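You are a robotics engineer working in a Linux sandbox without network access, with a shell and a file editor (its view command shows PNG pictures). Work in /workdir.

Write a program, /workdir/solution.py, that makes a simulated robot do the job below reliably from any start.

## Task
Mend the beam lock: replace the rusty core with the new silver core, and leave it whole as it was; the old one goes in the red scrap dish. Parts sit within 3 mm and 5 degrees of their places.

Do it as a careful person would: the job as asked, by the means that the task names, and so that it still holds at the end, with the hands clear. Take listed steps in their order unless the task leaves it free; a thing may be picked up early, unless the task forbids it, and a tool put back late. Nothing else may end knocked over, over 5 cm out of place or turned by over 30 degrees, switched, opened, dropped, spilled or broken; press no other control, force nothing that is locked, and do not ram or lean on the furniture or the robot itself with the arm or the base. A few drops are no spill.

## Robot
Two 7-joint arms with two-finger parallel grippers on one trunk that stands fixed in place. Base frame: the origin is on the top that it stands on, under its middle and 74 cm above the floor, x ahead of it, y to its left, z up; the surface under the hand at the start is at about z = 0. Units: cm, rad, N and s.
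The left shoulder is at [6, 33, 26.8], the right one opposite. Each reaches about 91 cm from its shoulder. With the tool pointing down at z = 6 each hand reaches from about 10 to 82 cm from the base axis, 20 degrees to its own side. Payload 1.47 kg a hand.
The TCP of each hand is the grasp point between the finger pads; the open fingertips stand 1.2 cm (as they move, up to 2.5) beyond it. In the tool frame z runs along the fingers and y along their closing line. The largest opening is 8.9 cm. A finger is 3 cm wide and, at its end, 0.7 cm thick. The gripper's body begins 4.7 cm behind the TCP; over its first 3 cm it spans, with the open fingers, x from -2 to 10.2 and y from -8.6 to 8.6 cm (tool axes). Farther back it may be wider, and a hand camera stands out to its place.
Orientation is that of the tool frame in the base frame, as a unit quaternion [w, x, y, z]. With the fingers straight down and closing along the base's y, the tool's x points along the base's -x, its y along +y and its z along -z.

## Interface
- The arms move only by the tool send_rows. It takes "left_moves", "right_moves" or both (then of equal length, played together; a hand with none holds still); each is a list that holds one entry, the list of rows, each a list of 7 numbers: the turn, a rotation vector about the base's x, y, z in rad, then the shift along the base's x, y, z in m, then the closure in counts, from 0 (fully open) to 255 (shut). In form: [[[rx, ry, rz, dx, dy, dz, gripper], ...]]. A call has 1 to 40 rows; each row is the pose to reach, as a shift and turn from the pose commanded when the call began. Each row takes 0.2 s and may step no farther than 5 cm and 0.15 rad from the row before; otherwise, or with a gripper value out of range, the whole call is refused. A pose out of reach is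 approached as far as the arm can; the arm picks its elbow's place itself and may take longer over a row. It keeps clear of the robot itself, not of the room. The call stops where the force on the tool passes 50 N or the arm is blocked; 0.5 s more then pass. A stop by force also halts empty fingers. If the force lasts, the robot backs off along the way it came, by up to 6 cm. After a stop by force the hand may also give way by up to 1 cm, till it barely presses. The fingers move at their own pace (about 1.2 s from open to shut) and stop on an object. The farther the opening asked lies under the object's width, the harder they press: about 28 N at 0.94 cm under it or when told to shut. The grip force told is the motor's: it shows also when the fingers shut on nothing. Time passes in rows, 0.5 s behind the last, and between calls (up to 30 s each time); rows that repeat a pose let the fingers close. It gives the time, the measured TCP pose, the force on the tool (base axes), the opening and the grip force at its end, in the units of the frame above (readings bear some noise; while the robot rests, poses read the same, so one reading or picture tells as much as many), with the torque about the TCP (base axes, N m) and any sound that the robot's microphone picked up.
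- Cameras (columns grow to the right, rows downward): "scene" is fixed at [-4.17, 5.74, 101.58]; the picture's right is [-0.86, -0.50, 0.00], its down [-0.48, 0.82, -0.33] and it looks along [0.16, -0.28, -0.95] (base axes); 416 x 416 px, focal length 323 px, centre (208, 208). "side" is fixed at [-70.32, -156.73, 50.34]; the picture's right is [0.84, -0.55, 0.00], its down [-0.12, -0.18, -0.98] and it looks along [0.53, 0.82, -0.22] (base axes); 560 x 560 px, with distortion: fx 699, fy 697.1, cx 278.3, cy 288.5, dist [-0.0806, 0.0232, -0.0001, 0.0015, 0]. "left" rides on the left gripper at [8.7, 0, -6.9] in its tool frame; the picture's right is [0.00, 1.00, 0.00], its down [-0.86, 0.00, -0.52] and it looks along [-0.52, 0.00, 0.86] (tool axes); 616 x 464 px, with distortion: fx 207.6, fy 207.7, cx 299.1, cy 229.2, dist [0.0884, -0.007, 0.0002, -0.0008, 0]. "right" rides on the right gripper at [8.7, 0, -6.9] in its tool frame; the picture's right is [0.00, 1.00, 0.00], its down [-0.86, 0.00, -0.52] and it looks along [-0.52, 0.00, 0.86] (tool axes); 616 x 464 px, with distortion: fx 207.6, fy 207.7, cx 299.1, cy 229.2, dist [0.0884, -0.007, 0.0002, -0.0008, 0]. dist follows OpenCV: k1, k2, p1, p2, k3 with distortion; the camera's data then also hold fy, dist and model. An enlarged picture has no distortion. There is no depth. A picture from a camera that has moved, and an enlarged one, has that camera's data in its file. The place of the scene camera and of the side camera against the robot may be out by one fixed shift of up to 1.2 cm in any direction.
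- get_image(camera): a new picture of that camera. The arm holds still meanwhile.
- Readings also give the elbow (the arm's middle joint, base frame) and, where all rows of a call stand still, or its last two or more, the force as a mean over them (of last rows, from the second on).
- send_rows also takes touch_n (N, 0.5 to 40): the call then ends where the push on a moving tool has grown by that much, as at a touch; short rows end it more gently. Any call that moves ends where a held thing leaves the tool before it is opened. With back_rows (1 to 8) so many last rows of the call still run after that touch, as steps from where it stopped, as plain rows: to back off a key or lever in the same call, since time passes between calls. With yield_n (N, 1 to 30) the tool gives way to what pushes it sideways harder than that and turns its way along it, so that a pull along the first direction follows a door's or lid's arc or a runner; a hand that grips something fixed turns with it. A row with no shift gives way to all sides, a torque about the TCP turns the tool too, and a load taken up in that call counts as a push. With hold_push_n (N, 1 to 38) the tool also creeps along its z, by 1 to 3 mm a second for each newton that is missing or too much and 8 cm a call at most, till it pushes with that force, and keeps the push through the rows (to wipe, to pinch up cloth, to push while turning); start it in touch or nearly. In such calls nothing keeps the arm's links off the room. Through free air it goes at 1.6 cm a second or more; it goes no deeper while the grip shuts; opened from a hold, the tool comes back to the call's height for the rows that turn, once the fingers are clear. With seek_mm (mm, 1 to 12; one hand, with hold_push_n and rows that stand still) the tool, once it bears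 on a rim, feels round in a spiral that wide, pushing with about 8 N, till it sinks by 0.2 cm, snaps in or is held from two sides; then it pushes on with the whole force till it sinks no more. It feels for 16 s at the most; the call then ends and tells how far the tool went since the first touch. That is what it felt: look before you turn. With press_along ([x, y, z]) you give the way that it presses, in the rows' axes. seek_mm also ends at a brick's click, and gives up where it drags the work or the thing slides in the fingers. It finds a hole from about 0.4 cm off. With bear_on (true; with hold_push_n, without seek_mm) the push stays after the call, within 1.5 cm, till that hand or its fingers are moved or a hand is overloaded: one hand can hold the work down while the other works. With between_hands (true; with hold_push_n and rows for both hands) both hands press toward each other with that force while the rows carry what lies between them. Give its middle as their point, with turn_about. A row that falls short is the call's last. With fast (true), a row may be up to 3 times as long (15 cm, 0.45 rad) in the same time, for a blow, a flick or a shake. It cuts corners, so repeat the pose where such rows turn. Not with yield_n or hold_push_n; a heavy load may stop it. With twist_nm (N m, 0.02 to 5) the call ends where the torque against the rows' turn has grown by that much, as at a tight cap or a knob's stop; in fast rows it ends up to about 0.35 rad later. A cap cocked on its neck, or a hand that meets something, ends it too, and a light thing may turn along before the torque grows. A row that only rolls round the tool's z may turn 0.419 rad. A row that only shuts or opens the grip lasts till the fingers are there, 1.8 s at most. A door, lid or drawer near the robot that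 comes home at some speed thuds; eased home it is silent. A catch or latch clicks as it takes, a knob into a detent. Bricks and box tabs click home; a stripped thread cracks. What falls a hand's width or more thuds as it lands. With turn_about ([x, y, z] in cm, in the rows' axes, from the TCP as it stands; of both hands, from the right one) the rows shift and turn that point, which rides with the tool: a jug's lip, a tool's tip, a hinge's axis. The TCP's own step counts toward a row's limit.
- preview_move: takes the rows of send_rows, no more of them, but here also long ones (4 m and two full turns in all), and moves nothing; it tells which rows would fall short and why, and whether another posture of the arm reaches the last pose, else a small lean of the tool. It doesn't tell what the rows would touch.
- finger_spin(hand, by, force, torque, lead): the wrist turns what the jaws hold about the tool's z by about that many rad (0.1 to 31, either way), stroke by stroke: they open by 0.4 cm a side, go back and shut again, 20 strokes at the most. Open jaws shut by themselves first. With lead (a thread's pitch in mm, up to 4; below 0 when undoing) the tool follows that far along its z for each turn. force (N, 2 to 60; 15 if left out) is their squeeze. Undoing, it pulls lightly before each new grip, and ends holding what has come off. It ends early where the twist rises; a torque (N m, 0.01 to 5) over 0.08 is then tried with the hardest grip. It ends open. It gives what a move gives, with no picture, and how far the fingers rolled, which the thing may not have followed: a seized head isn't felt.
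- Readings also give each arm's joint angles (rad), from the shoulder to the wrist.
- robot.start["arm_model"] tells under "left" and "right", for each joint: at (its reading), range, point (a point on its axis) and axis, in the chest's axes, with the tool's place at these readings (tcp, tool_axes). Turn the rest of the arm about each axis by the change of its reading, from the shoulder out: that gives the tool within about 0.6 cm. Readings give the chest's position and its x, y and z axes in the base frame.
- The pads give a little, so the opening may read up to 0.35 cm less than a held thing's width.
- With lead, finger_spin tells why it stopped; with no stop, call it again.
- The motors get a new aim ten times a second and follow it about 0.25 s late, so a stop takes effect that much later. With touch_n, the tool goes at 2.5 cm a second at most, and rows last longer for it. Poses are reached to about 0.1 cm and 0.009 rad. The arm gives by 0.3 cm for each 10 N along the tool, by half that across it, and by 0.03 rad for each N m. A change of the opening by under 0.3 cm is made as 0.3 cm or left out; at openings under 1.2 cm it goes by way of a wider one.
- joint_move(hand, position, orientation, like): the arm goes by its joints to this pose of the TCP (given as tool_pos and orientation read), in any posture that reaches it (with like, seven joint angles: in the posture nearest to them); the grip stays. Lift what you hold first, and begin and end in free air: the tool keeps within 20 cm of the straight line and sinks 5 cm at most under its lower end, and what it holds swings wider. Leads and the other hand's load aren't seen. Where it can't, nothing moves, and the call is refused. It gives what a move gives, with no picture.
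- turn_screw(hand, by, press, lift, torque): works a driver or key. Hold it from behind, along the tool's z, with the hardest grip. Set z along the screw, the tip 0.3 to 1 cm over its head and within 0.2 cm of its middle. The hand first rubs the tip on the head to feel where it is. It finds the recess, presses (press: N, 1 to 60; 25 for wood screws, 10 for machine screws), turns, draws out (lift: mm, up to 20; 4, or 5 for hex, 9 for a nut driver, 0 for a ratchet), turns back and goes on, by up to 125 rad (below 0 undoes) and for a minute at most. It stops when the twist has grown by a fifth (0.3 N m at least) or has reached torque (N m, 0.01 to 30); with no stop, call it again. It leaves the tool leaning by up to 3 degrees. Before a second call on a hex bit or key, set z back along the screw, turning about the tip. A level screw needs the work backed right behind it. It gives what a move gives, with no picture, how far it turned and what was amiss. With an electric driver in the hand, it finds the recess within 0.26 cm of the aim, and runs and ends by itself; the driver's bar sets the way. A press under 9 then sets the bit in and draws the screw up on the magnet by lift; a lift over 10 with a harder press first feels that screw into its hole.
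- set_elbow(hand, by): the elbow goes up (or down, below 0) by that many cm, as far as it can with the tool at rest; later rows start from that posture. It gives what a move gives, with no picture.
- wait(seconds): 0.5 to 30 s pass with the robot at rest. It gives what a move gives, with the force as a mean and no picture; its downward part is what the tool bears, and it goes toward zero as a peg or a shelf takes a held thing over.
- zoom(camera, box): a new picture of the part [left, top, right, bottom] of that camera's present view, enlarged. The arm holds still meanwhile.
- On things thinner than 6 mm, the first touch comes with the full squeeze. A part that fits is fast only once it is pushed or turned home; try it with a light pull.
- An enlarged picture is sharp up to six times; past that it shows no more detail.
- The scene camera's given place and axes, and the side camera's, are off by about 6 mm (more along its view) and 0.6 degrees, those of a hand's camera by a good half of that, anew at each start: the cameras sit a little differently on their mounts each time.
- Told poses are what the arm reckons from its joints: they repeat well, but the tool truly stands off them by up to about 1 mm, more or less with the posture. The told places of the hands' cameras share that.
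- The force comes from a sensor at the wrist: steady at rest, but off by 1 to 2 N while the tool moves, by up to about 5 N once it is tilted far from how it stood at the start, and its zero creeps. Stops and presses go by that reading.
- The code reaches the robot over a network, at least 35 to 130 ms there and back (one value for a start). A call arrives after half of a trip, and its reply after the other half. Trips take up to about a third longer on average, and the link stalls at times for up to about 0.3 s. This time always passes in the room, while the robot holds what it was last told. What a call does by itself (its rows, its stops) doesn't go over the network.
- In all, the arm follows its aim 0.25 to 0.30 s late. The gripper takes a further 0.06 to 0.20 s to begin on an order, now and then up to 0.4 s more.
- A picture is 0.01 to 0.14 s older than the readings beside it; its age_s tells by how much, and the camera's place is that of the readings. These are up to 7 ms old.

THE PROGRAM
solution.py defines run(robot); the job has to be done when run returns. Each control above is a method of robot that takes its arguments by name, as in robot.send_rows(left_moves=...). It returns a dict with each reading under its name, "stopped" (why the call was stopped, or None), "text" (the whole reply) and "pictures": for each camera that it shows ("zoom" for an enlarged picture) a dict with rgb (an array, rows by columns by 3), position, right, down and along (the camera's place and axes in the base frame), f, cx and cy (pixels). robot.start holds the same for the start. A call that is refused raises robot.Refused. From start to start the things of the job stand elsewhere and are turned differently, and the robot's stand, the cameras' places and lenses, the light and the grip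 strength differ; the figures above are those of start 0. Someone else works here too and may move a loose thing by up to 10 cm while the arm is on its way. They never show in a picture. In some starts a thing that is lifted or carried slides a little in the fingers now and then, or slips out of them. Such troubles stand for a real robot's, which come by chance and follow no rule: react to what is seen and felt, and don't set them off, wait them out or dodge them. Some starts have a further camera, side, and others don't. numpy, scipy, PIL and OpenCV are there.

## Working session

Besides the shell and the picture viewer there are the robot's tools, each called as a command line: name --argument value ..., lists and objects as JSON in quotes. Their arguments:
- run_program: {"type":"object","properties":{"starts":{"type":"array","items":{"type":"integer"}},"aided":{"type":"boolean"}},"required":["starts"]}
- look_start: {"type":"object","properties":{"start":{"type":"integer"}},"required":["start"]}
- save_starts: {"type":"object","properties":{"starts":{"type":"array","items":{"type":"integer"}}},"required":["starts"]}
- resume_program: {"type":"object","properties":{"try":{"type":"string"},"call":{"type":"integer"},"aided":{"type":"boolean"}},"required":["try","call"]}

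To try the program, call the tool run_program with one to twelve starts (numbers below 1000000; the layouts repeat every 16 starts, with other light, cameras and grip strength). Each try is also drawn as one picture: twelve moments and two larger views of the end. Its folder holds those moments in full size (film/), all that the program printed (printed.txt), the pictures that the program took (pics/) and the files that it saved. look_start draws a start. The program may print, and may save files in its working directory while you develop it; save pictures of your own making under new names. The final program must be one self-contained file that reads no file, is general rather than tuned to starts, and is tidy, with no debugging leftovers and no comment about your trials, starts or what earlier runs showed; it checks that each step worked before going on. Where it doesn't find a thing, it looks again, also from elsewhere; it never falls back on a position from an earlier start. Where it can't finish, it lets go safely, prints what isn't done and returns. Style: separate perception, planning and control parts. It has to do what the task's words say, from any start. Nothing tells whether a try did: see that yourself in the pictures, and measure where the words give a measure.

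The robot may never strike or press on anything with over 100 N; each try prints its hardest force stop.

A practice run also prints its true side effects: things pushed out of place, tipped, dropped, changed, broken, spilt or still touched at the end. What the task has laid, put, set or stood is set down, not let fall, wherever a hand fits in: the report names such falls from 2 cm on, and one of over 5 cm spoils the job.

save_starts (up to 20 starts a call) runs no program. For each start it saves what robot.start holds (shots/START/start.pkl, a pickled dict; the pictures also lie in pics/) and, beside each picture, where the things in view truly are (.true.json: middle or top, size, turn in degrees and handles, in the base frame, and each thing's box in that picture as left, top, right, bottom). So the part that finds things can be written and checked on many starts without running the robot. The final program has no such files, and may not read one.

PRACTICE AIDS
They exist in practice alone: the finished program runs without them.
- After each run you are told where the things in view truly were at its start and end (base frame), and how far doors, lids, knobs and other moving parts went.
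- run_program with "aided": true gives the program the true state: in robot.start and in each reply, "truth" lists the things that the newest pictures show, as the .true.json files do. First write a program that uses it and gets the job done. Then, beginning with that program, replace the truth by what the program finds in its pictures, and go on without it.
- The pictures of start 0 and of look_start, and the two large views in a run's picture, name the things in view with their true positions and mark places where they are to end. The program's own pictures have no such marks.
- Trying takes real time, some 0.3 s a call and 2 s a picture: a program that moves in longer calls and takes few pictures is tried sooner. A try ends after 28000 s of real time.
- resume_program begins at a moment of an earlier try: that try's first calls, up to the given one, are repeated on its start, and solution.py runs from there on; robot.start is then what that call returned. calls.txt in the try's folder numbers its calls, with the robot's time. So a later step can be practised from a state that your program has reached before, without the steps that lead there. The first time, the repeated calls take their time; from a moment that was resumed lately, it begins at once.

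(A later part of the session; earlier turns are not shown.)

```bash
cd /workdir; cat src/a_head.py src/b1_shapes.py
```

```text
"""Replaces the rusty core of the beam lock with the new silver one.

Parts: geometry, perception, planning, control, and the job that joins them.
Lengths are in cm, angles in rad unless a name says degrees, forces in N.
"""
import itertools
from dataclasses import dataclass

import cv2
import numpy as np
from scipy.spatial import ConvexHull
from scipy.spatial.transform import Rotation

# =============================================================================
# Geometry
# =============================================================================

X, Y, UP = np.eye(3)
DOWN = np.diag([-1.0, 1.0, -1.0])       # the tool with its fingers straight down
SIDES = ("left", "right")
FULL_OPENING = 8.88


class Failure(Exception):
    """A step that could not be done."""


def other_side(side):
    return SIDES[1 - SIDES.index(side)]


def unit(v):
    return np.asarray(v, float) / np.linalg.norm(v, axis=-1, keepdims=True)


def spin(axis, angle):
    """Rotation matrices about one axis, for one angle or for many."""
    return Rotation.from_rotvec(np.multiply.outer(angle, axis)).as_matrix()


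def rotvec(rot):
    return Rotation.from_matrix(rot).as_rotvec()


class Pose:
    """A frame: its origin and its axes (the columns of rot)."""

    def __init__(self, pos=(0, 0, 0), rot=np.eye(3)):
        self.pos, self.rot = np.array(pos, float), np.array(rot, float)

    @staticmethod
    def level(x, y, z, yaw):
        return Pose([x, y, z], spin(UP, yaw))

    @property
    def yaw(self):
        return np.arctan2(self.rot[1, 0], self.rot[0, 0])

    def __call__(self, points):
        return np.asarray(points, float) @ self.rot.T + self.pos

    def __matmul__(self, other):
        return Pose(self(other.pos), self.rot @ other.rot)

    def inverse(self):
        return Pose(-self.pos @ self.rot, self.rot.T)

    def local(self, points):
        return (np.asarray(points, float) - self.pos) @ self.rot

    def shifted(self, by):
        return Pose(self.pos + by, self.rot)

    def turned(self, axis, angle):
        """This frame, turned about one of its own axes."""
        return Pose(self.pos, self.rot @ spin(axis, angle))

    def gap(self, other):
        """Distance and angle to another frame."""
        return np.linalg.norm(self.pos - other.pos), np.linalg.norm(rotvec(self.rot.T @ other.rot))


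def fingertip(opening):
    """How far the fingertips stand beyond the TCP at an opening."""
    return np.sqrt(5.5 ** 2 - (opening / 2 - 0.8935) ** 2) - 2.969


# =============================================================================
# Perception: shapes and their edges in a picture
# =============================================================================

def circle(radius, z, x=0.0, y=0.0):
    angles = np.arange(24) * np.pi / 12
    return np.c_[x + radius * np.cos(angles), y + radius * np.sin(angles), np.full(24, z)]


def oblong(half_x, half_y, corner, z, x=0.0, y=0.0):
    """A level rectangle with rounded corners."""
    quarter, step = np.divmod(np.arange(20), 5)
    angles = (quarter + step / 4) * np.pi / 2
    signs = np.array([[1, 1], [-1, 1], [-1, -1], [1, -1]])[quarter]
    flat = signs * [half_x - corner, half_y - corner] + corner * np.c_[np.cos(angles), np.sin(angles)]
    return np.c_[flat + [x, y], np.full(20, z)]


def prism(top, bottom):
    """The solid under a level contour, down to a height."""
    return np.vstack([top, top * [1, 1, 0] + bottom * UP])


def cuboid(xs, ys, zs):
    return np.array(list(itertools.product(xs, ys, zs)), float)


@dataclass
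class Shape:
    """Points along the edges of convex solids and along marks on them, and the solids' faces."""
    points: np.ndarray
    tangents: np.ndarray
    normals: np.ndarray     # of the two faces that meet at each point
    sharp: np.ndarray       # whether the edge shows also where it is no outline
    hulls: list

    @staticmethod
    def of(solids=(), rims=(), lines=(), spacing=0.1):
        """Solids are given by their corners, rims as level contours, lines as (from, to, facing)."""
        edges, hulls = [(a, b, facing, facing) for a, b, facing in lines], []
        for rim in rims:
            edges += [(a, b, UP, UP) for a, b in zip(rim, np.roll(rim, 1, 0))]
        for corners in solids:
            hull = ConvexHull(corners)
            hulls.append(np.unique(hull.equations.round(5), axis=0))
            for face, k in itertools.product(range(len(hull.simplices)), range(3)):
                one, two = hull.equations[face, :3], hull.equations[hull.neighbors[face, k], :3]
                if face < hull.neighbors[face, k] and one @ two < 0.9999:
                    edges.append((*corners[np.delete(hull.simplices[face], k)], one, two))
        a, b, one, two = np.array(edges, float).swapaxes(0, 1)
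        lengths = np.linalg.norm(b - a, axis=1)
        along = np.arange(spacing / 2, lengths.sum(), spacing)
        edge = np.searchsorted(np.cumsum(lengths), along)
        tangents = unit(b[edge] - a[edge])
        cosine = (one * two).sum(1)[edge]
        return Shape(b[edge] - tangents * (np.cumsum(lengths)[edge] - along)[:, None], tangents,
                     np.stack([one, two], 1)[edge], (cosine < 0.8) | (cosine > 0.9999), hulls)

    def at(self, pose):
        hulls = [np.c_[faces[:, :3] @ pose.rot.T, faces[:, 3] - faces[:, :3] @ (pose.pos @ pose.rot)]
                 for faces in self.hulls]
        return Shape(pose(self.points), self.tangents @ pose.rot.T, self.normals @ pose.rot.T, self.sharp, hulls)

    def __add__(self, other):
        return Shape(np.vstack([self.points, other.points]), np.vstack([self.tangents, other.tangents]),
                     np.vstack([self.normals, other.normals]), np.r_[self.sharp, other.sharp],
                     self.hulls + other.hulls)


def hidden(points, eye, hulls):
    """Which points lie in or behind some convex solids, seen from an eye."""
    covered = np.zeros(len(points), bool)
    for faces in hulls:
        inside = -(points @ faces[:, :3].T + faces[:, 3] + 0.02)
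        outward = (eye - points) @ faces[:, :3].T + 1e-9
        enters = np.where(outward < 0, inside / outward, 0).max(1, initial=0)
        covered |= enters < np.where(outward > 0, inside / outward, 1).min(1, initial=1)
    return covered


class View:
    """A picture without distortion, its camera's pose, and the solids that may block its sight."""

    EDGE = 0.03     # a step in the log of the brightness, per pixel, that makes a clear edge

    def __init__(self, picture, camera, blockers=()):
        self.rgb, self.camera, self.blockers = picture["rgb"], camera, list(blockers)
        self.focal, self.centre = picture["f"], np.array([picture["cx"], picture["cy"]])
        self.size = np.array(self.rgb.shape[1::-1])
        self.levels = np.log(cv2.GaussianBlur(self.rgb.astype(np.float32), (0, 0), 0.9) + 18)

    def project(self, points):
        seen = self.camera.local(points)
        return seen[..., :2] / np.maximum(seen[..., 2:], 0.1) * self.focal + self.centre

    def scale(self, point):
        """Pixels to the cm at a point."""
        return self.focal / max(self.camera.local(point)[2], 1)

    def shows(self, points, blockers=None):
        pixels = self.project(points)
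        inside = np.all((pixels > 3) & (pixels < self.size - 4), axis=1)
        inside[inside] = ~hidden(points[inside], self.camera.pos, self.blockers if blockers is None else blockers)
        return inside

    def colours(self, points, blur):
        """The picture's colour around each point."""
        column, row = np.clip(self.project(points).round().astype(int), 0, self.size - 1).T
        return cv2.GaussianBlur(self.rgb.astype(np.float32), (0, 0), blur)[row, column] + 4

    def edges(self, shape, most, sliding=False):
        """The points of a shape's edges that the picture should show, and their directions."""
        facing = (shape.normals * (self.camera.pos - shape.points)[:, None]).sum(2) > 0
        keep = np.flatnonzero((facing[:, 0] != facing[:, 1]) | (shape.sharp & facing[:, 0]))
        keep = keep[::1 + len(keep) // (4 * most)]
        if sliding:
            keep = keep[~hidden(shape.points[keep], self.camera.pos, shape.hulls)]
        else:
            keep = keep[self.shows(shape.points[keep], shape.hulls + self.blockers)]
        keep = keep[np.linspace(0, len(keep) - 1, min(most, len(keep))).astype(int)]
        return shape.points[keep], shape.tangents[keep]

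    def across(self, points, tangents):
        """The directions in the picture that are square to some edges."""
        along = self.project(points + 1e-3 * tangents) - self.project(points)
        return unit(along[..., ::-1] * [1, -1] + 1e-12)

    def edge_maps(self, shrink):
        """For eight directions: how clear an edge lies near each pixel of the shrunk picture."""
        small = cv2.resize(self.levels, None, fx=1 / shrink, fy=1 / shrink, interpolation=cv2.INTER_AREA)
        dx, dy = (cv2.Sobel(small, cv2.CV_32F, 1 - k, k, scale=1 / 8) for k in (0, 1))
        slopes = [np.linalg.norm(dx * np.cos(a) + dy * np.sin(a), axis=2) / 3 ** 0.5 for a in np.arange(8) * np.pi / 8]
        maps = []
        for k in range(8):
            clear = np.maximum(slopes[k] - 1.5 * slopes[k - 4], 0)
            clear /= clear + self.EDGE
            maps.append(np.pad((clear + cv2.dilate(clear, np.ones((3, 3)))) / 2, 1, constant_values=0.2))
        return np.array(maps)

    def nearest_edges(self, pixels, across, reach):
        """Looks square to each expected edge. Gives the offset of the likeliest one and its clearness."""
        offsets = np.arange(-np.ceil(2 * reach) - 2, np.ceil(2 * reach) + 3)
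        grid = (pixels[:, None, None] + offsets[:, None, None] * across[:, None, None]
                + np.arange(-2, 3)[:, None] * (across[:, ::-1] * [1, -1])[:, None, None])
        grid = grid.reshape(len(pixels), -1, 2).astype(np.float32)
        profile = cv2.remap(self.levels, grid, None, cv2.INTER_LINEAR, borderMode=cv2.BORDER_REPLICATE)
        profile = profile.reshape(len(pixels), len(offsets), 5, 3).mean(2)
        slope = np.linalg.norm(profile[:, 2:] - profile[:, :-2], axis=2) / (2 * 3 ** 0.5)
        before, middle, after = slope[:, :-2], slope[:, 1:-1], slope[:, 2:]
        peaks = offsets[2:-2] + 0.5 * (before - after) / np.minimum(before - 2 * middle + after, -1e-9)
        clear = np.where((middle >= before) & (middle > after), middle ** 2 / (middle ** 2 + (self.EDGE / 2) ** 2), 0)
        best = (clear * np.exp(-0.5 * (peaks / reach) ** 2)).argmax(1)
        rows = np.arange(len(pixels))
        return np.clip(peaks[rows, best], offsets[0], offsets[-1]), clear[rows, best]


def nudged(pose, pivot, change):
    """A pose after a shift and a turn, both given in a pivot's frame."""
    return pivot @ Pose(change[:3], Rotation.from_rotvec(change[3:]).as_matrix()) @ pivot.inverse() @ pose


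def search(view, shape, guesses, shifts, step, count):
    """Slides some guesses of a shape's pose by many shifts. Gives the best few that differ, with scores."""
    middle = shape.points.mean(0)
    shrink = max(1.0, 0.5 * step * view.scale(guesses[0](middle) + shifts.mean(0)))
    maps = view.edge_maps(shrink)
    _, height, width = maps.shape
    # Shifts are taken in patches, within which the shape shows the same edges.
    patch = np.unique(np.round(shifts / (0.3 * np.linalg.norm(guesses[0].pos - view.camera.pos))),
                      axis=0, return_inverse=True)[1].ravel()
    found = []
    for guess, k in itertools.product(guesses, range(patch.max() + 1)):
        some = shifts[patch == k]
        points, tangents = view.edges(shape.at(guess.shifted(some.mean(0))), 120, sliding=np.ptp(shifts) > 5)
        if len(points) < 12:
            continue
        across = view.across(points, tangents)
        direction = np.round(np.arctan2(across[:, 1], across[:, 0]) * 8 / np.pi).astype(int) % 8
        x, y, z = (view.camera.local(points - some.mean(0)).T[:, None].astype(np.float32)
                   + (some @ view.camera.rot).T[:, :, None].astype(np.float32))
        zoom, (left, top) = np.float32(view.focal / shrink) / np.maximum(z, 0.1), (view.centre + 0.5) / shrink + 1
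        column = np.clip(x * zoom + np.float32(left), 0, width - 1).astype(np.int32)
        row = np.clip(y * zoom + np.float32(top), 0, height - 1).astype(np.int32)
        scores = maps.ravel()[(direction * height + row) * width + column].mean(1)
        found.append((scores.max(), guess.shifted(some[scores.argmax()])))
    best = []
    for score, pose in sorted(found, key=lambda entry: -entry[0]):
        if all(np.abs(pose(shape.points[::25]) - old(shape.points[::25])).max() > 4 * step for _, old in best):
            best.append((score, pose))
            if len(best) == count:
                break
    return best


def fit(sights, guess, pivot, doubts, reach, start=None):
    """Moves a pose until the edges of its shapes meet those in their views, given as (view, shape).

    Doubts tell how far the guess may be off along and about the pivot's axes; reach is how far the
    start may be off, in cm. Gives the pose and the share of its edges that the pictures bear out."""
    doubts = np.array(doubts, float)
    off = pivot.inverse() @ (start or guess) @ guess.inverse() @ pivot
    change, support = np.r_[off.pos, rotvec(off.rot)], 0
    for share in (1, 0.7, 0.5, 0.35, 0.25, 0.15, 0.1, 0, 0):
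        pose, rows, misses, weights, borne = nudged(guess, pivot, change), [], [], [], []
        for view, shape in sights:
            points, tangents = view.edges(shape.at(pose), 400)
            if len(points) < 8:
                continue
            pixels, across = view.project(points), view.across(points, tangents)
            width = max(share * reach * view.scale(points.mean(0)), 1.3)
            miss, clear = view.nearest_edges(pixels, across, width)
            moved = [view.project(nudged(guess, pivot, change + 1e-4 * axis)(pose.local(points))) for axis in np.eye(6)]
            rows.append(((np.array(moved) - pixels) * across).sum(2).T * doubts / 1e-4 / (0.5 * width))
            misses.append(miss / (0.5 * width))
            weights.append(clear * min(1, 50 / len(points)))
            borne.append(clear * np.exp(-0.5 * (miss / 1.5) ** 2))
        if not rows:
            return guess, 0.0
        rows, misses, weights = np.vstack(rows), np.concatenate(misses), np.concatenate(weights)
        support, stride = np.concatenate(borne).mean(), np.zeros(6)
        for _ in range(4):
            trusted = rows.T * weights / (1 + (misses - rows @ stride) ** 2 / 2)
            stride = np.linalg.solve(trusted @ rows + np.eye(6), trusted @ misses - change / (doubts + 1e-9))
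        change = change + stride * doubts
    return nudged(guess, pivot, change), support


def grid(reach, step, axes=(X, Y)):
    """Shifts along two axes, out to a reach."""
    line = step * np.arange(-np.ceil(reach / step), np.ceil(reach / step) + 1)
    return np.array(list(itertools.product(line, line))) @ np.array(axes)
```

```bash
cd /workdir; cat src/b2_models.py src/b3_scene.py
```

```text
# =============================================================================
# Perception: what the things look like
# =============================================================================

def upright(contour, half_thickness):
    """A slab that stands in the x-z plane, from its contour there."""
    return np.array([[x, y, z] for x, z in contour for y in (-half_thickness, half_thickness)])


HOUSING = prism(oblong(2.8, 4.7, 0.7, 7.5), 4.7)
BEAM_SHAPE = Shape.of([prism(oblong(19.8, 5.45, 0.8, 3.6), 1.0), HOUSING], spacing=0.4)

HOUSING_SHAPE = Shape.of(
    [HOUSING]
    + [prism(oblong(1.3, 1.4, 0.2, 7.7, y=y), 7.5) for y in (-2.8, 2.8)]
    + [np.vstack([prism(circle(0.3, 8.25, x, -3), 7.7), circle(0.2, 8.35, x, -3)]) for x in (-0.8, 0.8)],
    [circle(0.22, 7.7, y=2.8), circle(0.72, 7.5)])

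PLATE_SHAPE = Shape.of(
    [prism(oblong(1.68, 4.18, 0.6, 0.78), 0)],
    [circle(0.86, 0.8), circle(0.22, 0.8, y=2.8), circle(0.4, 0.8, -0.8, -3), circle(0.4, 0.8, 0.8, -3)])

CORE_SHAPE = Shape.of(
    [np.vstack([circle(0.5, 0), prism(circle(0.6, 2.2), 0.1)]), prism(circle(0.95, 2.4), 2.2),
     prism(circle(0.75, 3.2), 2.4)] + [cuboid((0.55 * s, 0.92 * s), (-0.16, 0.16), (1.85, 2.2)) for s in (-1, 1)],
    [oblong(0.45, 0.13, 0.01, 3.2)], spacing=0.06)

KEY_SHAPE = Shape.of(
    [upright([(s * x, z) for s in (-1, 1) for x, z in ((0.6, 2.9), (1.2, 3.5), (1.2, 4.7), (0.6, 5.3))], 0.3),
     upright([(s * x, z) for s in (-1, 1) for x, z in ((0.2, 0), (0.4, 0.3), (0.4, 2.9))], 0.11)], spacing=0.06)

PIN_SHAPE = Shape.of(
    [np.vstack([circle(0.07, 0), prism(circle(0.15, 2.3), 0.15)]), prism(circle(0.35, 2.5), 2.3),
     upright(circle(1.05, 0, y=3.6)[:, :2], 0.12)], spacing=0.06)

STAND_BLOCKS = [(1.6, 1.2, 2.3, 3.4, -2.0), (1.0, 1.0, 2.3, 3.4, 3.0), (1.6, 1.6, 2.1, -3.2, -2.0)]

STAND_SHAPE = (
    Shape.of([prism(oblong(6.47, 5.47, 0.1, 0.87), 0)], spacing=0.3)
    + Shape.of([prism(oblong(a, b, 0.2, top, x, y), 0.9) for a, b, top, x, y in STAND_BLOCKS],
               [oblong(0.45, 0.18, 0.01, 2.3, 3.4, -2), circle(0.25, 2.3, 3.4, 3), circle(0.7, 2.1, -3.2, -2)]))

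DISH_SHAPE = Shape.of(rims=[oblong(6.42, 4.95, 1.0, 2.97)], spacing=0.2)

# The leaflet's sheet, leaning back from its lower edge.
SHEET = Pose(rot=spin(X, -0.47))
LEAFLET_SHAPE = Shape.of([SHEET(cuboid((-21, 21), (0, 0.1), (0, 29.7)))], spacing=0.6)


def finger_lines(opening):
    """Edges of the two fingers that stand out against the background, in the tool frame."""
    tip, lines = fingertip(opening), []
    for s in (-1, 1):
        inner, outer = s * opening / 2, s * (opening / 2 + 0.694)
        lines += [([-1.437, inner, tip - 2.7], [-1.437, inner, tip - 0.5], X),
                  ([-1.1, inner, tip - 0.189], [1.1, inner, tip - 0.189], X),
                  ([1.62, outer, tip - 0.9], [1.62, outer, tip - 0.35], X),
                  ([1.57, outer - s * 0.12, tip - 0.255], [1.57, outer - s * 0.38, tip - 0.255], X)]
    return Shape.of(lines=lines, spacing=0.05)


def gripper_shape(opening):
    """Solids that cover the gripper, in the tool frame."""
    half, tip, solids = opening / 2, fingertip(opening), [cuboid((-2.5, 3.2), (-5, 5), (-14, -4.2))]
    for s in (-1, 1):
        solids += [cuboid((-1.55, 1.7), (s * (half - 0.03), s * (half + 0.8)), (tip - 5.5, tip - 0.15)),
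                   np.vstack([cuboid((-1.6, 1.7), (s * (half + 0.2), s * (half + 1.8)), [tip - 2.2]),
                              cuboid((-1.9, 1.9), (s * 1.0, s * (4.5 + 0.6 * half)), [-5])])]
    return Shape.of(solids, spacing=50)


# =============================================================================
# Perception: the things of the job, and where they are
# =============================================================================

def box(middle, half, frame=Pose()):
    return frame @ Pose(middle), np.array(half, float)


def lying(height, slope, roll=0.0):
    """The pose of a part on its side, with its tip at a height and its head toward +x."""
    return Pose([0, 0, height], spin(Y, np.pi / 2 - slope) @ spin(UP, np.pi / 2 + roll))


def from_above(height, yaw):
    """The two ways for the tool to take an upright part, in the part's frame."""
    return [Pose([0, 0, height], spin(UP, yaw + half_turn) @ DOWN) for half_turn in (0, np.pi)]


@dataclass(eq=False)
class Thing:
    name: str
    shape: Shape                # seen from near
    boxes: list                 # what the arms keep clear of
    size: float                 # the radius of the part of it that is looked at
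    outline: Shape = None       # seen from afar, where that differs
    colour: object = None       # a test of (red, green, blue) that holds at its spot
    spot: tuple = (0, 0, 0)
    base: object = None         # the thing or hand that carries it
    local: Pose = None          # its pose there, or in the room; None while it isn't known

    @property
    def pose(self):
        return self.base.pose @ self.local if self.base else self.local

    def put(self, pose, base=None):
        self.base, self.local = base, pose


@dataclass(eq=False)
class Part(Thing):
    """A part of the lock. Its frame has its origin at its lower end, and z up when it is fitted."""
    length: float = 0
    width: float = 0            # between the pads
    grips: list = ()
    seat: Pose = None           # in the lock's frame
    depth: float = 0            # how far it goes in there
    rests: list = ()            # how it may lie on level ground
    stem: tuple = None          # where (the most z) and how wide it is held while the other hand takes its head
    play: tuple = ()            # how far it may turn in the fingers, about the tool's axes

    @property
    def upright(self):
        return self.pose.rot[2, 2] > 0.9

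    @property
    def balls(self):
        return [[*point, 0.5] for point in self.shape.points[::40]]


def core(name, colour):
    return Part(name, CORE_SHAPE, [box([0, 0, 1.6], [0.95, 0.95, 1.6])], 3.0, colour=colour, spot=(0, 0, 2.8),
                length=3.2, width=1.48, grips=from_above(5.04, np.pi / 2), seat=Pose([0, 0, 5.3]), depth=2.2,
                rests=[lying(0.58, 0.164), Pose()], stem=(1.55, 1.2), play=(0.02, 0.08, 0.06))


class Scene:
    """What is known of the things on the table."""

    def __init__(self):
        self.lock = Thing("beam lock", HOUSING_SHAPE,
                          [box([0, 0, 2.4], [19.8, 5.5, 2.4]), box([0, 0, 3.85], [2.8, 4.7, 3.85]),
                           box([14.5, 0, 4.2], [4, 5, 4.2])], 6.0, outline=BEAM_SHAPE, spot=(0, 0, 8))
        self.stand = Thing("stand", STAND_SHAPE, [box([0, 0, 0.45], [6.5, 5.5, 0.45])]
                           + [box([x, y, top / 2], [a, b, top / 2]) for a, b, top, x, y in STAND_BLOCKS], 8.5,
                           colour=lambda r, g, b: (r > 1.25 * b) & (r < 1.8 * g), spot=(0, 1.5, 0.9))
        self.dish = Thing("scrap dish", DISH_SHAPE, [box([0, 0, 0.2], [6.5, 5, 0.2])]
                          + [box([6.3 * s, 0, 1.5], [0.2, 5, 1.5]) for s in (-1, 1)]
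                          + [box([0, 4.8 * s, 1.5], [6.5, 0.2, 1.5]) for s in (-1, 1)], 9.5,
                          colour=lambda r, g, b: r > 1.6 * g, spot=(0, 2.5, 1.5))
        self.leaflet = Thing("leaflet", LEAFLET_SHAPE, [box([0, 3, 15], [21, 3, 15.5], SHEET),
                                                        box([0, 12, 4], [21, 8, 4])], 27.0, spot=(0, 6, 12))
        self.key = Part("key", KEY_SHAPE, [box([0, 0, 2.65], [1.2, 0.5, 2.65])], 4.0,
                        colour=lambda r, g, b: b > 1.35 * r, spot=(0, 0, 4.1),
                        length=5.3, width=0.6, grips=from_above(5.55, 0), seat=Pose([0, 0, 6.15]), depth=2.35,
                        rests=[lying(0.3, 0)], stem=(2.2, 0.8), play=(0.015, 0.12, 0.01))
        self.pin = Part("ring pin", PIN_SHAPE, [box([0, 0, 2.35], [1.1, 0.4, 2.35])], 3.6, spot=(0, 0, 2.4),
                        length=4.7, width=0.24, grips=from_above(5.2, 0), seat=Pose([0, 2.8, 6.2]), depth=2.3,
                        rests=[lying(0.55, -0.1), lying(0.12, 0.1)], stem=(1.9, 0.3), play=(0.03, 0.12, 0.02))
        self.plate = Part("plate", PLATE_SHAPE, [box([0, 0, 0.4], [1.7, 4.2, 0.4])], 6.0, spot=(0, 0, 0.8),
                          length=0.8, width=3.4, grips=from_above(2.57, np.pi / 2), seat=Pose([0, 0, 7.7]),
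                          depth=0.85, rests=[Pose()], play=(0.02, 0.06, 0.01))
        self.old_core = core("rusty core", lambda r, g, b: r > 1.3 * b)
        self.new_core = core("new core", lambda r, g, b: r < 1.6 * b)
        self.things = [self.lock, self.stand, self.dish, self.leaflet,
                       self.key, self.pin, self.plate, self.old_core, self.new_core]
        for part in (self.key, self.pin, self.plate, self.old_core):
            part.put(part.seat, self.lock)

    def known(self):
        return [thing for thing in self.things
                if thing.local is not None and (thing.base is None or thing.base.pose is not None)]

    def standing(self, but=None):
        """The known things that no hand holds."""
        return [thing for thing in self.known() if thing is not but and thing.base in (None, *self.things)]

    def ground(self, points, but=None):
        """The height of what a thing would lie on at each point."""
        heights = np.zeros(len(points))
        for thing in self.standing(but):
            if thing in (self.lock, self.stand, self.dish) or (thing is self.plate and thing.base):
                for frame, half in thing.boxes:
                    frame = thing.pose @ frame
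                    over = np.all(np.abs(frame.local(points)[:, :2]) < half[:2], axis=1)
                    heights[over] = np.maximum(heights[over], frame.pos[2] + half[2])
        return heights


class Eyes:
    """Finds things with the hands' cameras, and enters them in the scene."""

    MOUNT = Pose([8.67, 0, -6.9], spin(Y, -np.radians(31.16)) @ spin(UP, np.pi / 2))
    SURE = 0.5      # the share of a shape's edges that a picture has to bear out

    def __init__(self, robot, scene):
        self.robot, self.scene = robot, scene
        self.mounts = {side: self.MOUNT for side in SIDES}

    def picture(self, hand, point, radius):
        """An enlarged picture of what lies within a radius of a point, and the tool's pose with it."""
        lens = self.robot.start["pictures"][hand.side]
        frame = np.array(lens["rgb"].shape[1::-1])
        seen = (hand.pose @ self.mounts[hand.side]).local(point)
        ray = seen[:2] / max(seen[2], 1)
        half = np.clip(lens["f"] * radius / max(seen[2], 1), frame[0] / 12, frame[0] / 2) * frame / frame[0]
        middle = lens["f"] * ray * (1 + lens["dist"][0] * min(ray @ ray, 2)) + [lens["cx"], lens["cy"]]
        middle = np.clip(middle, half, frame - half)
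        corners = [int(round(value)) for value in np.r_[middle - half, middle + half]]
        picture = self.robot.zoom(camera=hand.side, box=corners)["pictures"]["zoom"]
        axes = Rotation.from_matrix(np.c_[picture["right"], picture["down"], picture["along"]]).as_matrix()
        return picture, Pose(hand.pose.pos, axes @ self.MOUNT.rot.T)

    def view(self, hand, point, radius, subjects=()):
        """A view in which the grippers and all things but the subjects may block the sight."""
        picture, tool = self.picture(hand, point, radius)
        shapes = [gripper_shape(one.opening).at(one.pose) for one in (hand, hand.other)]
        shapes += [thing.shape.at(thing.pose) for thing in self.scene.known() if thing not in subjects]
        return View(picture, tool @ self.mounts[hand.side], [hull for shape in shapes for hull in shape.hulls])

    def finger_sights(self, hand):
        """Views of the two fingers at their present opening, in the tool frame."""
        tips = [[0, s * hand.opening / 2, fingertip(hand.opening) - 0.8] for s in (-1, 1)]
        tips = tips if hand.opening > 2 else [np.mean(tips, 0)]
        return [(View(self.picture(hand, hand.pose(tip), 3.2)[0], self.MOUNT), finger_lines(hand.opening))
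                for tip in tips]

    def calibrate(self, side, sights):
        """Finds how a camera sits on its hand from where it sees the fingers."""
        starts = search(*sights[-1], [Pose()], grid(1.0, 0.06, self.MOUNT.rot.T[:2]), 0.06, 1)
        fits = [fit(sights, Pose(), self.MOUNT, [0.3] * 3 + [0.008] * 3, 0.2, start.shifted(depth * self.MOUNT.rot[:, 2]))
                for _, start in starts for depth in (0, -0.5, 0.5)]
        pose, support = max(fits, key=lambda entry: entry[1])
        self.mounts[side] = pose.inverse() @ self.MOUNT
        log('  calibrated', side, support, self.mounts[side].pos - self.MOUNT.pos)
        return support > self.SURE

    def whole(self, thing):
        """The thing with the parts that are fitted to it, and their shape."""
        fitted = [part for part in self.scene.things if part.base is thing is self.scene.lock]
        return [thing, *fitted], sum((part.shape.at(part.local) for part in fitted), thing.shape)

    def refine(self, view, thing, guess, reach):
        """The pose near a guess that fits a view best, and how well it does."""
        shape, middle = self.whole(thing)[1], guess(np.multiply(thing.spot, 0.6))
        pivot, step = Pose(middle, spin(UP, np.arctan2(guess.rot[1, 2], guess.rot[0, 2]))), thing.size / 50
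        loose = isinstance(thing, Part)
        turns = [nudged(guess, pivot, [0, 0, 0, 0, 0, angle]) for angle in np.arange(-3, 4) * (0.06 if loose else 0.03)]
        raised = loose and guess.pos[2] > 2
        doubts = [0.5, 0.5, 0.3 if raised else 0.04, 0.1 * raised, 0.15 * raised + 0.02 * loose, 0.1]
        fits = [fit([(view, shape)], start, pivot, doubts, 2 * step)
                for _, start in search(view, shape, turns, grid(reach, step), step, 2)]
        return max(fits, key=lambda entry: entry[1], default=(guess, 0))

    def locate(self, hand, thing, at=None):
        """Measures a thing that should be about where it was. Tells whether it is there."""
        point = thing.pose(thing.spot if at is None else at)
        view = self.view(hand, point, thing.size, self.whole(thing)[0])
        pose, support = self.refine(view, thing, thing.pose, 1.3)
        note('locate', hand, thing, view, pose, support)
        if support > self.SURE:
            thing.put(pose)
        return support > self.SURE

    def discover(self, hand, thing, point, radius):
        """Looks for a thing, turned any way, within a radius of a point. Tells whether it is there."""
        loose, subjects = isinstance(thing, Part), self.whole(thing)[0]
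        view = self.view(hand, point, 1.2 * radius + thing.size / 2, subjects)
        shape = thing.outline or thing.shape
        step = max(0.2, thing.size / 25, radius / 55)
        shifts = grid(radius, step) + [point[0], point[1], 0]
        if loose:
            shifts[:, 2] = self.scene.ground(shifts, thing)
        guesses = []
        for rest in thing.rests if loose else [Pose()]:
            centred = rest.shifted(rest(thing.spot) * [-1, -1, 0])
            count = int(np.clip(4 * np.linalg.norm(centred(shape.points)[:, :2], axis=1).max() / step, 24, 96))
            guesses += [Pose.level(0, 0, 0, yaw) @ centred for yaw in np.arange(count) * 2 * np.pi / count]
        spots = shifts + guesses[0](thing.spot)
        likely = view.shows(spots, []) & (shifts[:, 0] > 0)
        if thing.colour:
            likely &= thing.colour(*view.colours(spots, step * view.scale(point)).T)
        for other in self.scene.standing(thing):
            if loose and isinstance(other, Part) and other.base is None:
                likely &= np.linalg.norm(spots - other.pose(other.spot), axis=1) > 1.2
        best, most, near = None, self.SURE, None
        for score, guess in search(view, shape, guesses, shifts[likely], step, 5) if likely.any() else []:
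            if near is None or np.linalg.norm(guess(thing.spot) - near) > 1.5:
                near = guess(thing.spot)
                close = self.view(hand, near, 1.4 * thing.size, subjects)
            pose, support = self.refine(close, thing, guess, 2 * step)
            note(f'discover {score:.2f}', hand, thing, close, pose, support)
            if support > most:
                best, most = pose, support
        if best:
            thing.put(best)
        return best is not None

    def measure_hold(self, hand, sure_of_height=False):
        """Measures how the held part sits in the fingers. Tells whether it is seen there."""
        part = hand.part
        view = self.view(hand, part.pose([0, 0, 0.45 * part.length]), 0.9 * part.size, [part])
        pivot, guess = Pose(part.pose.pos, hand.pose.rot), part.pose
        turns = [nudged(guess, pivot, [0, 0, 0, 0, angle, 0]) for angle in np.arange(-8, 9) * 0.04]
        shifts = grid(0.9, 0.06, hand.pose.rot.T[[0, 2]])
        shifts = shifts[np.abs(shifts @ hand.pose.rot[:, 2]) < (0.01 if sure_of_height else 0.4)]
        doubts = [0.3, 0.06, 0.02 if sure_of_height else 0.08, *part.play]
        starts = [guess] + [start for _, start in search(view, part.shape, turns, shifts, 0.06, 3)]
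        fits = [fit([(view, part.shape)], guess, pivot, doubts, 0.12, start) for start in starts]
        pose, support = max(fits, key=lambda entry: entry[1] - 0.1 * guess.gap(entry[0])[0])
        note('hold', hand, part, view, pose, support)
        if support > 0.7 * self.SURE:
            part.put(hand.pose.inverse() @ pose, hand)
        return support > 0.7 * self.SURE

    def measure_offer(self, hand, part):
        """Measures the part that the other hand holds out, head first. Tells whether it is seen."""
        view = self.view(hand, part.pose([0, 0, 0.7 * part.length]), part.size, [part])
        rolls = np.arange(0, np.pi, 0.1) if part.shape is CORE_SHAPE else [0]
        turns = [part.pose.turned(UP, roll) for roll in rolls]
        fits = [fit([(view, part.shape)], start, start @ Pose([0, 0, part.length / 2]),
                    [0.2, 0.2, 0.1, 0.05, 0.05, 0.1], 0.12)
                for _, start in search(view, part.shape, turns, grid(0.8, 0.06, part.pose.rot.T[:2]), 0.06, 4)]
        pose, support = max(fits, key=lambda entry: entry[1], default=(None, 0))
        note('offer', hand, part, view, pose, support)
        if support > 0.8 * self.SURE:
            part.put(part.base.pose.inverse() @ pose, part.base)
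        return support > 0.8 * self.SURE

    def is_bare(self, hand, pose, half):
        """Tells whether a patch of the table shows no edges."""
        view = self.view(hand, pose.pos, 1.3 * max(half))
        points = pose(grid(1, 0.05) * [*half, 0])
        points = points[view.shows(points)]
        if len(points) < 50:
            return True
        column, row = (view.project(points) / 3 + 1).astype(int).T
        busy = (view.edge_maps(3).max(0)[row, column] > 0.6).mean()
        log('  bare', busy)
        return busy < 0.03
```

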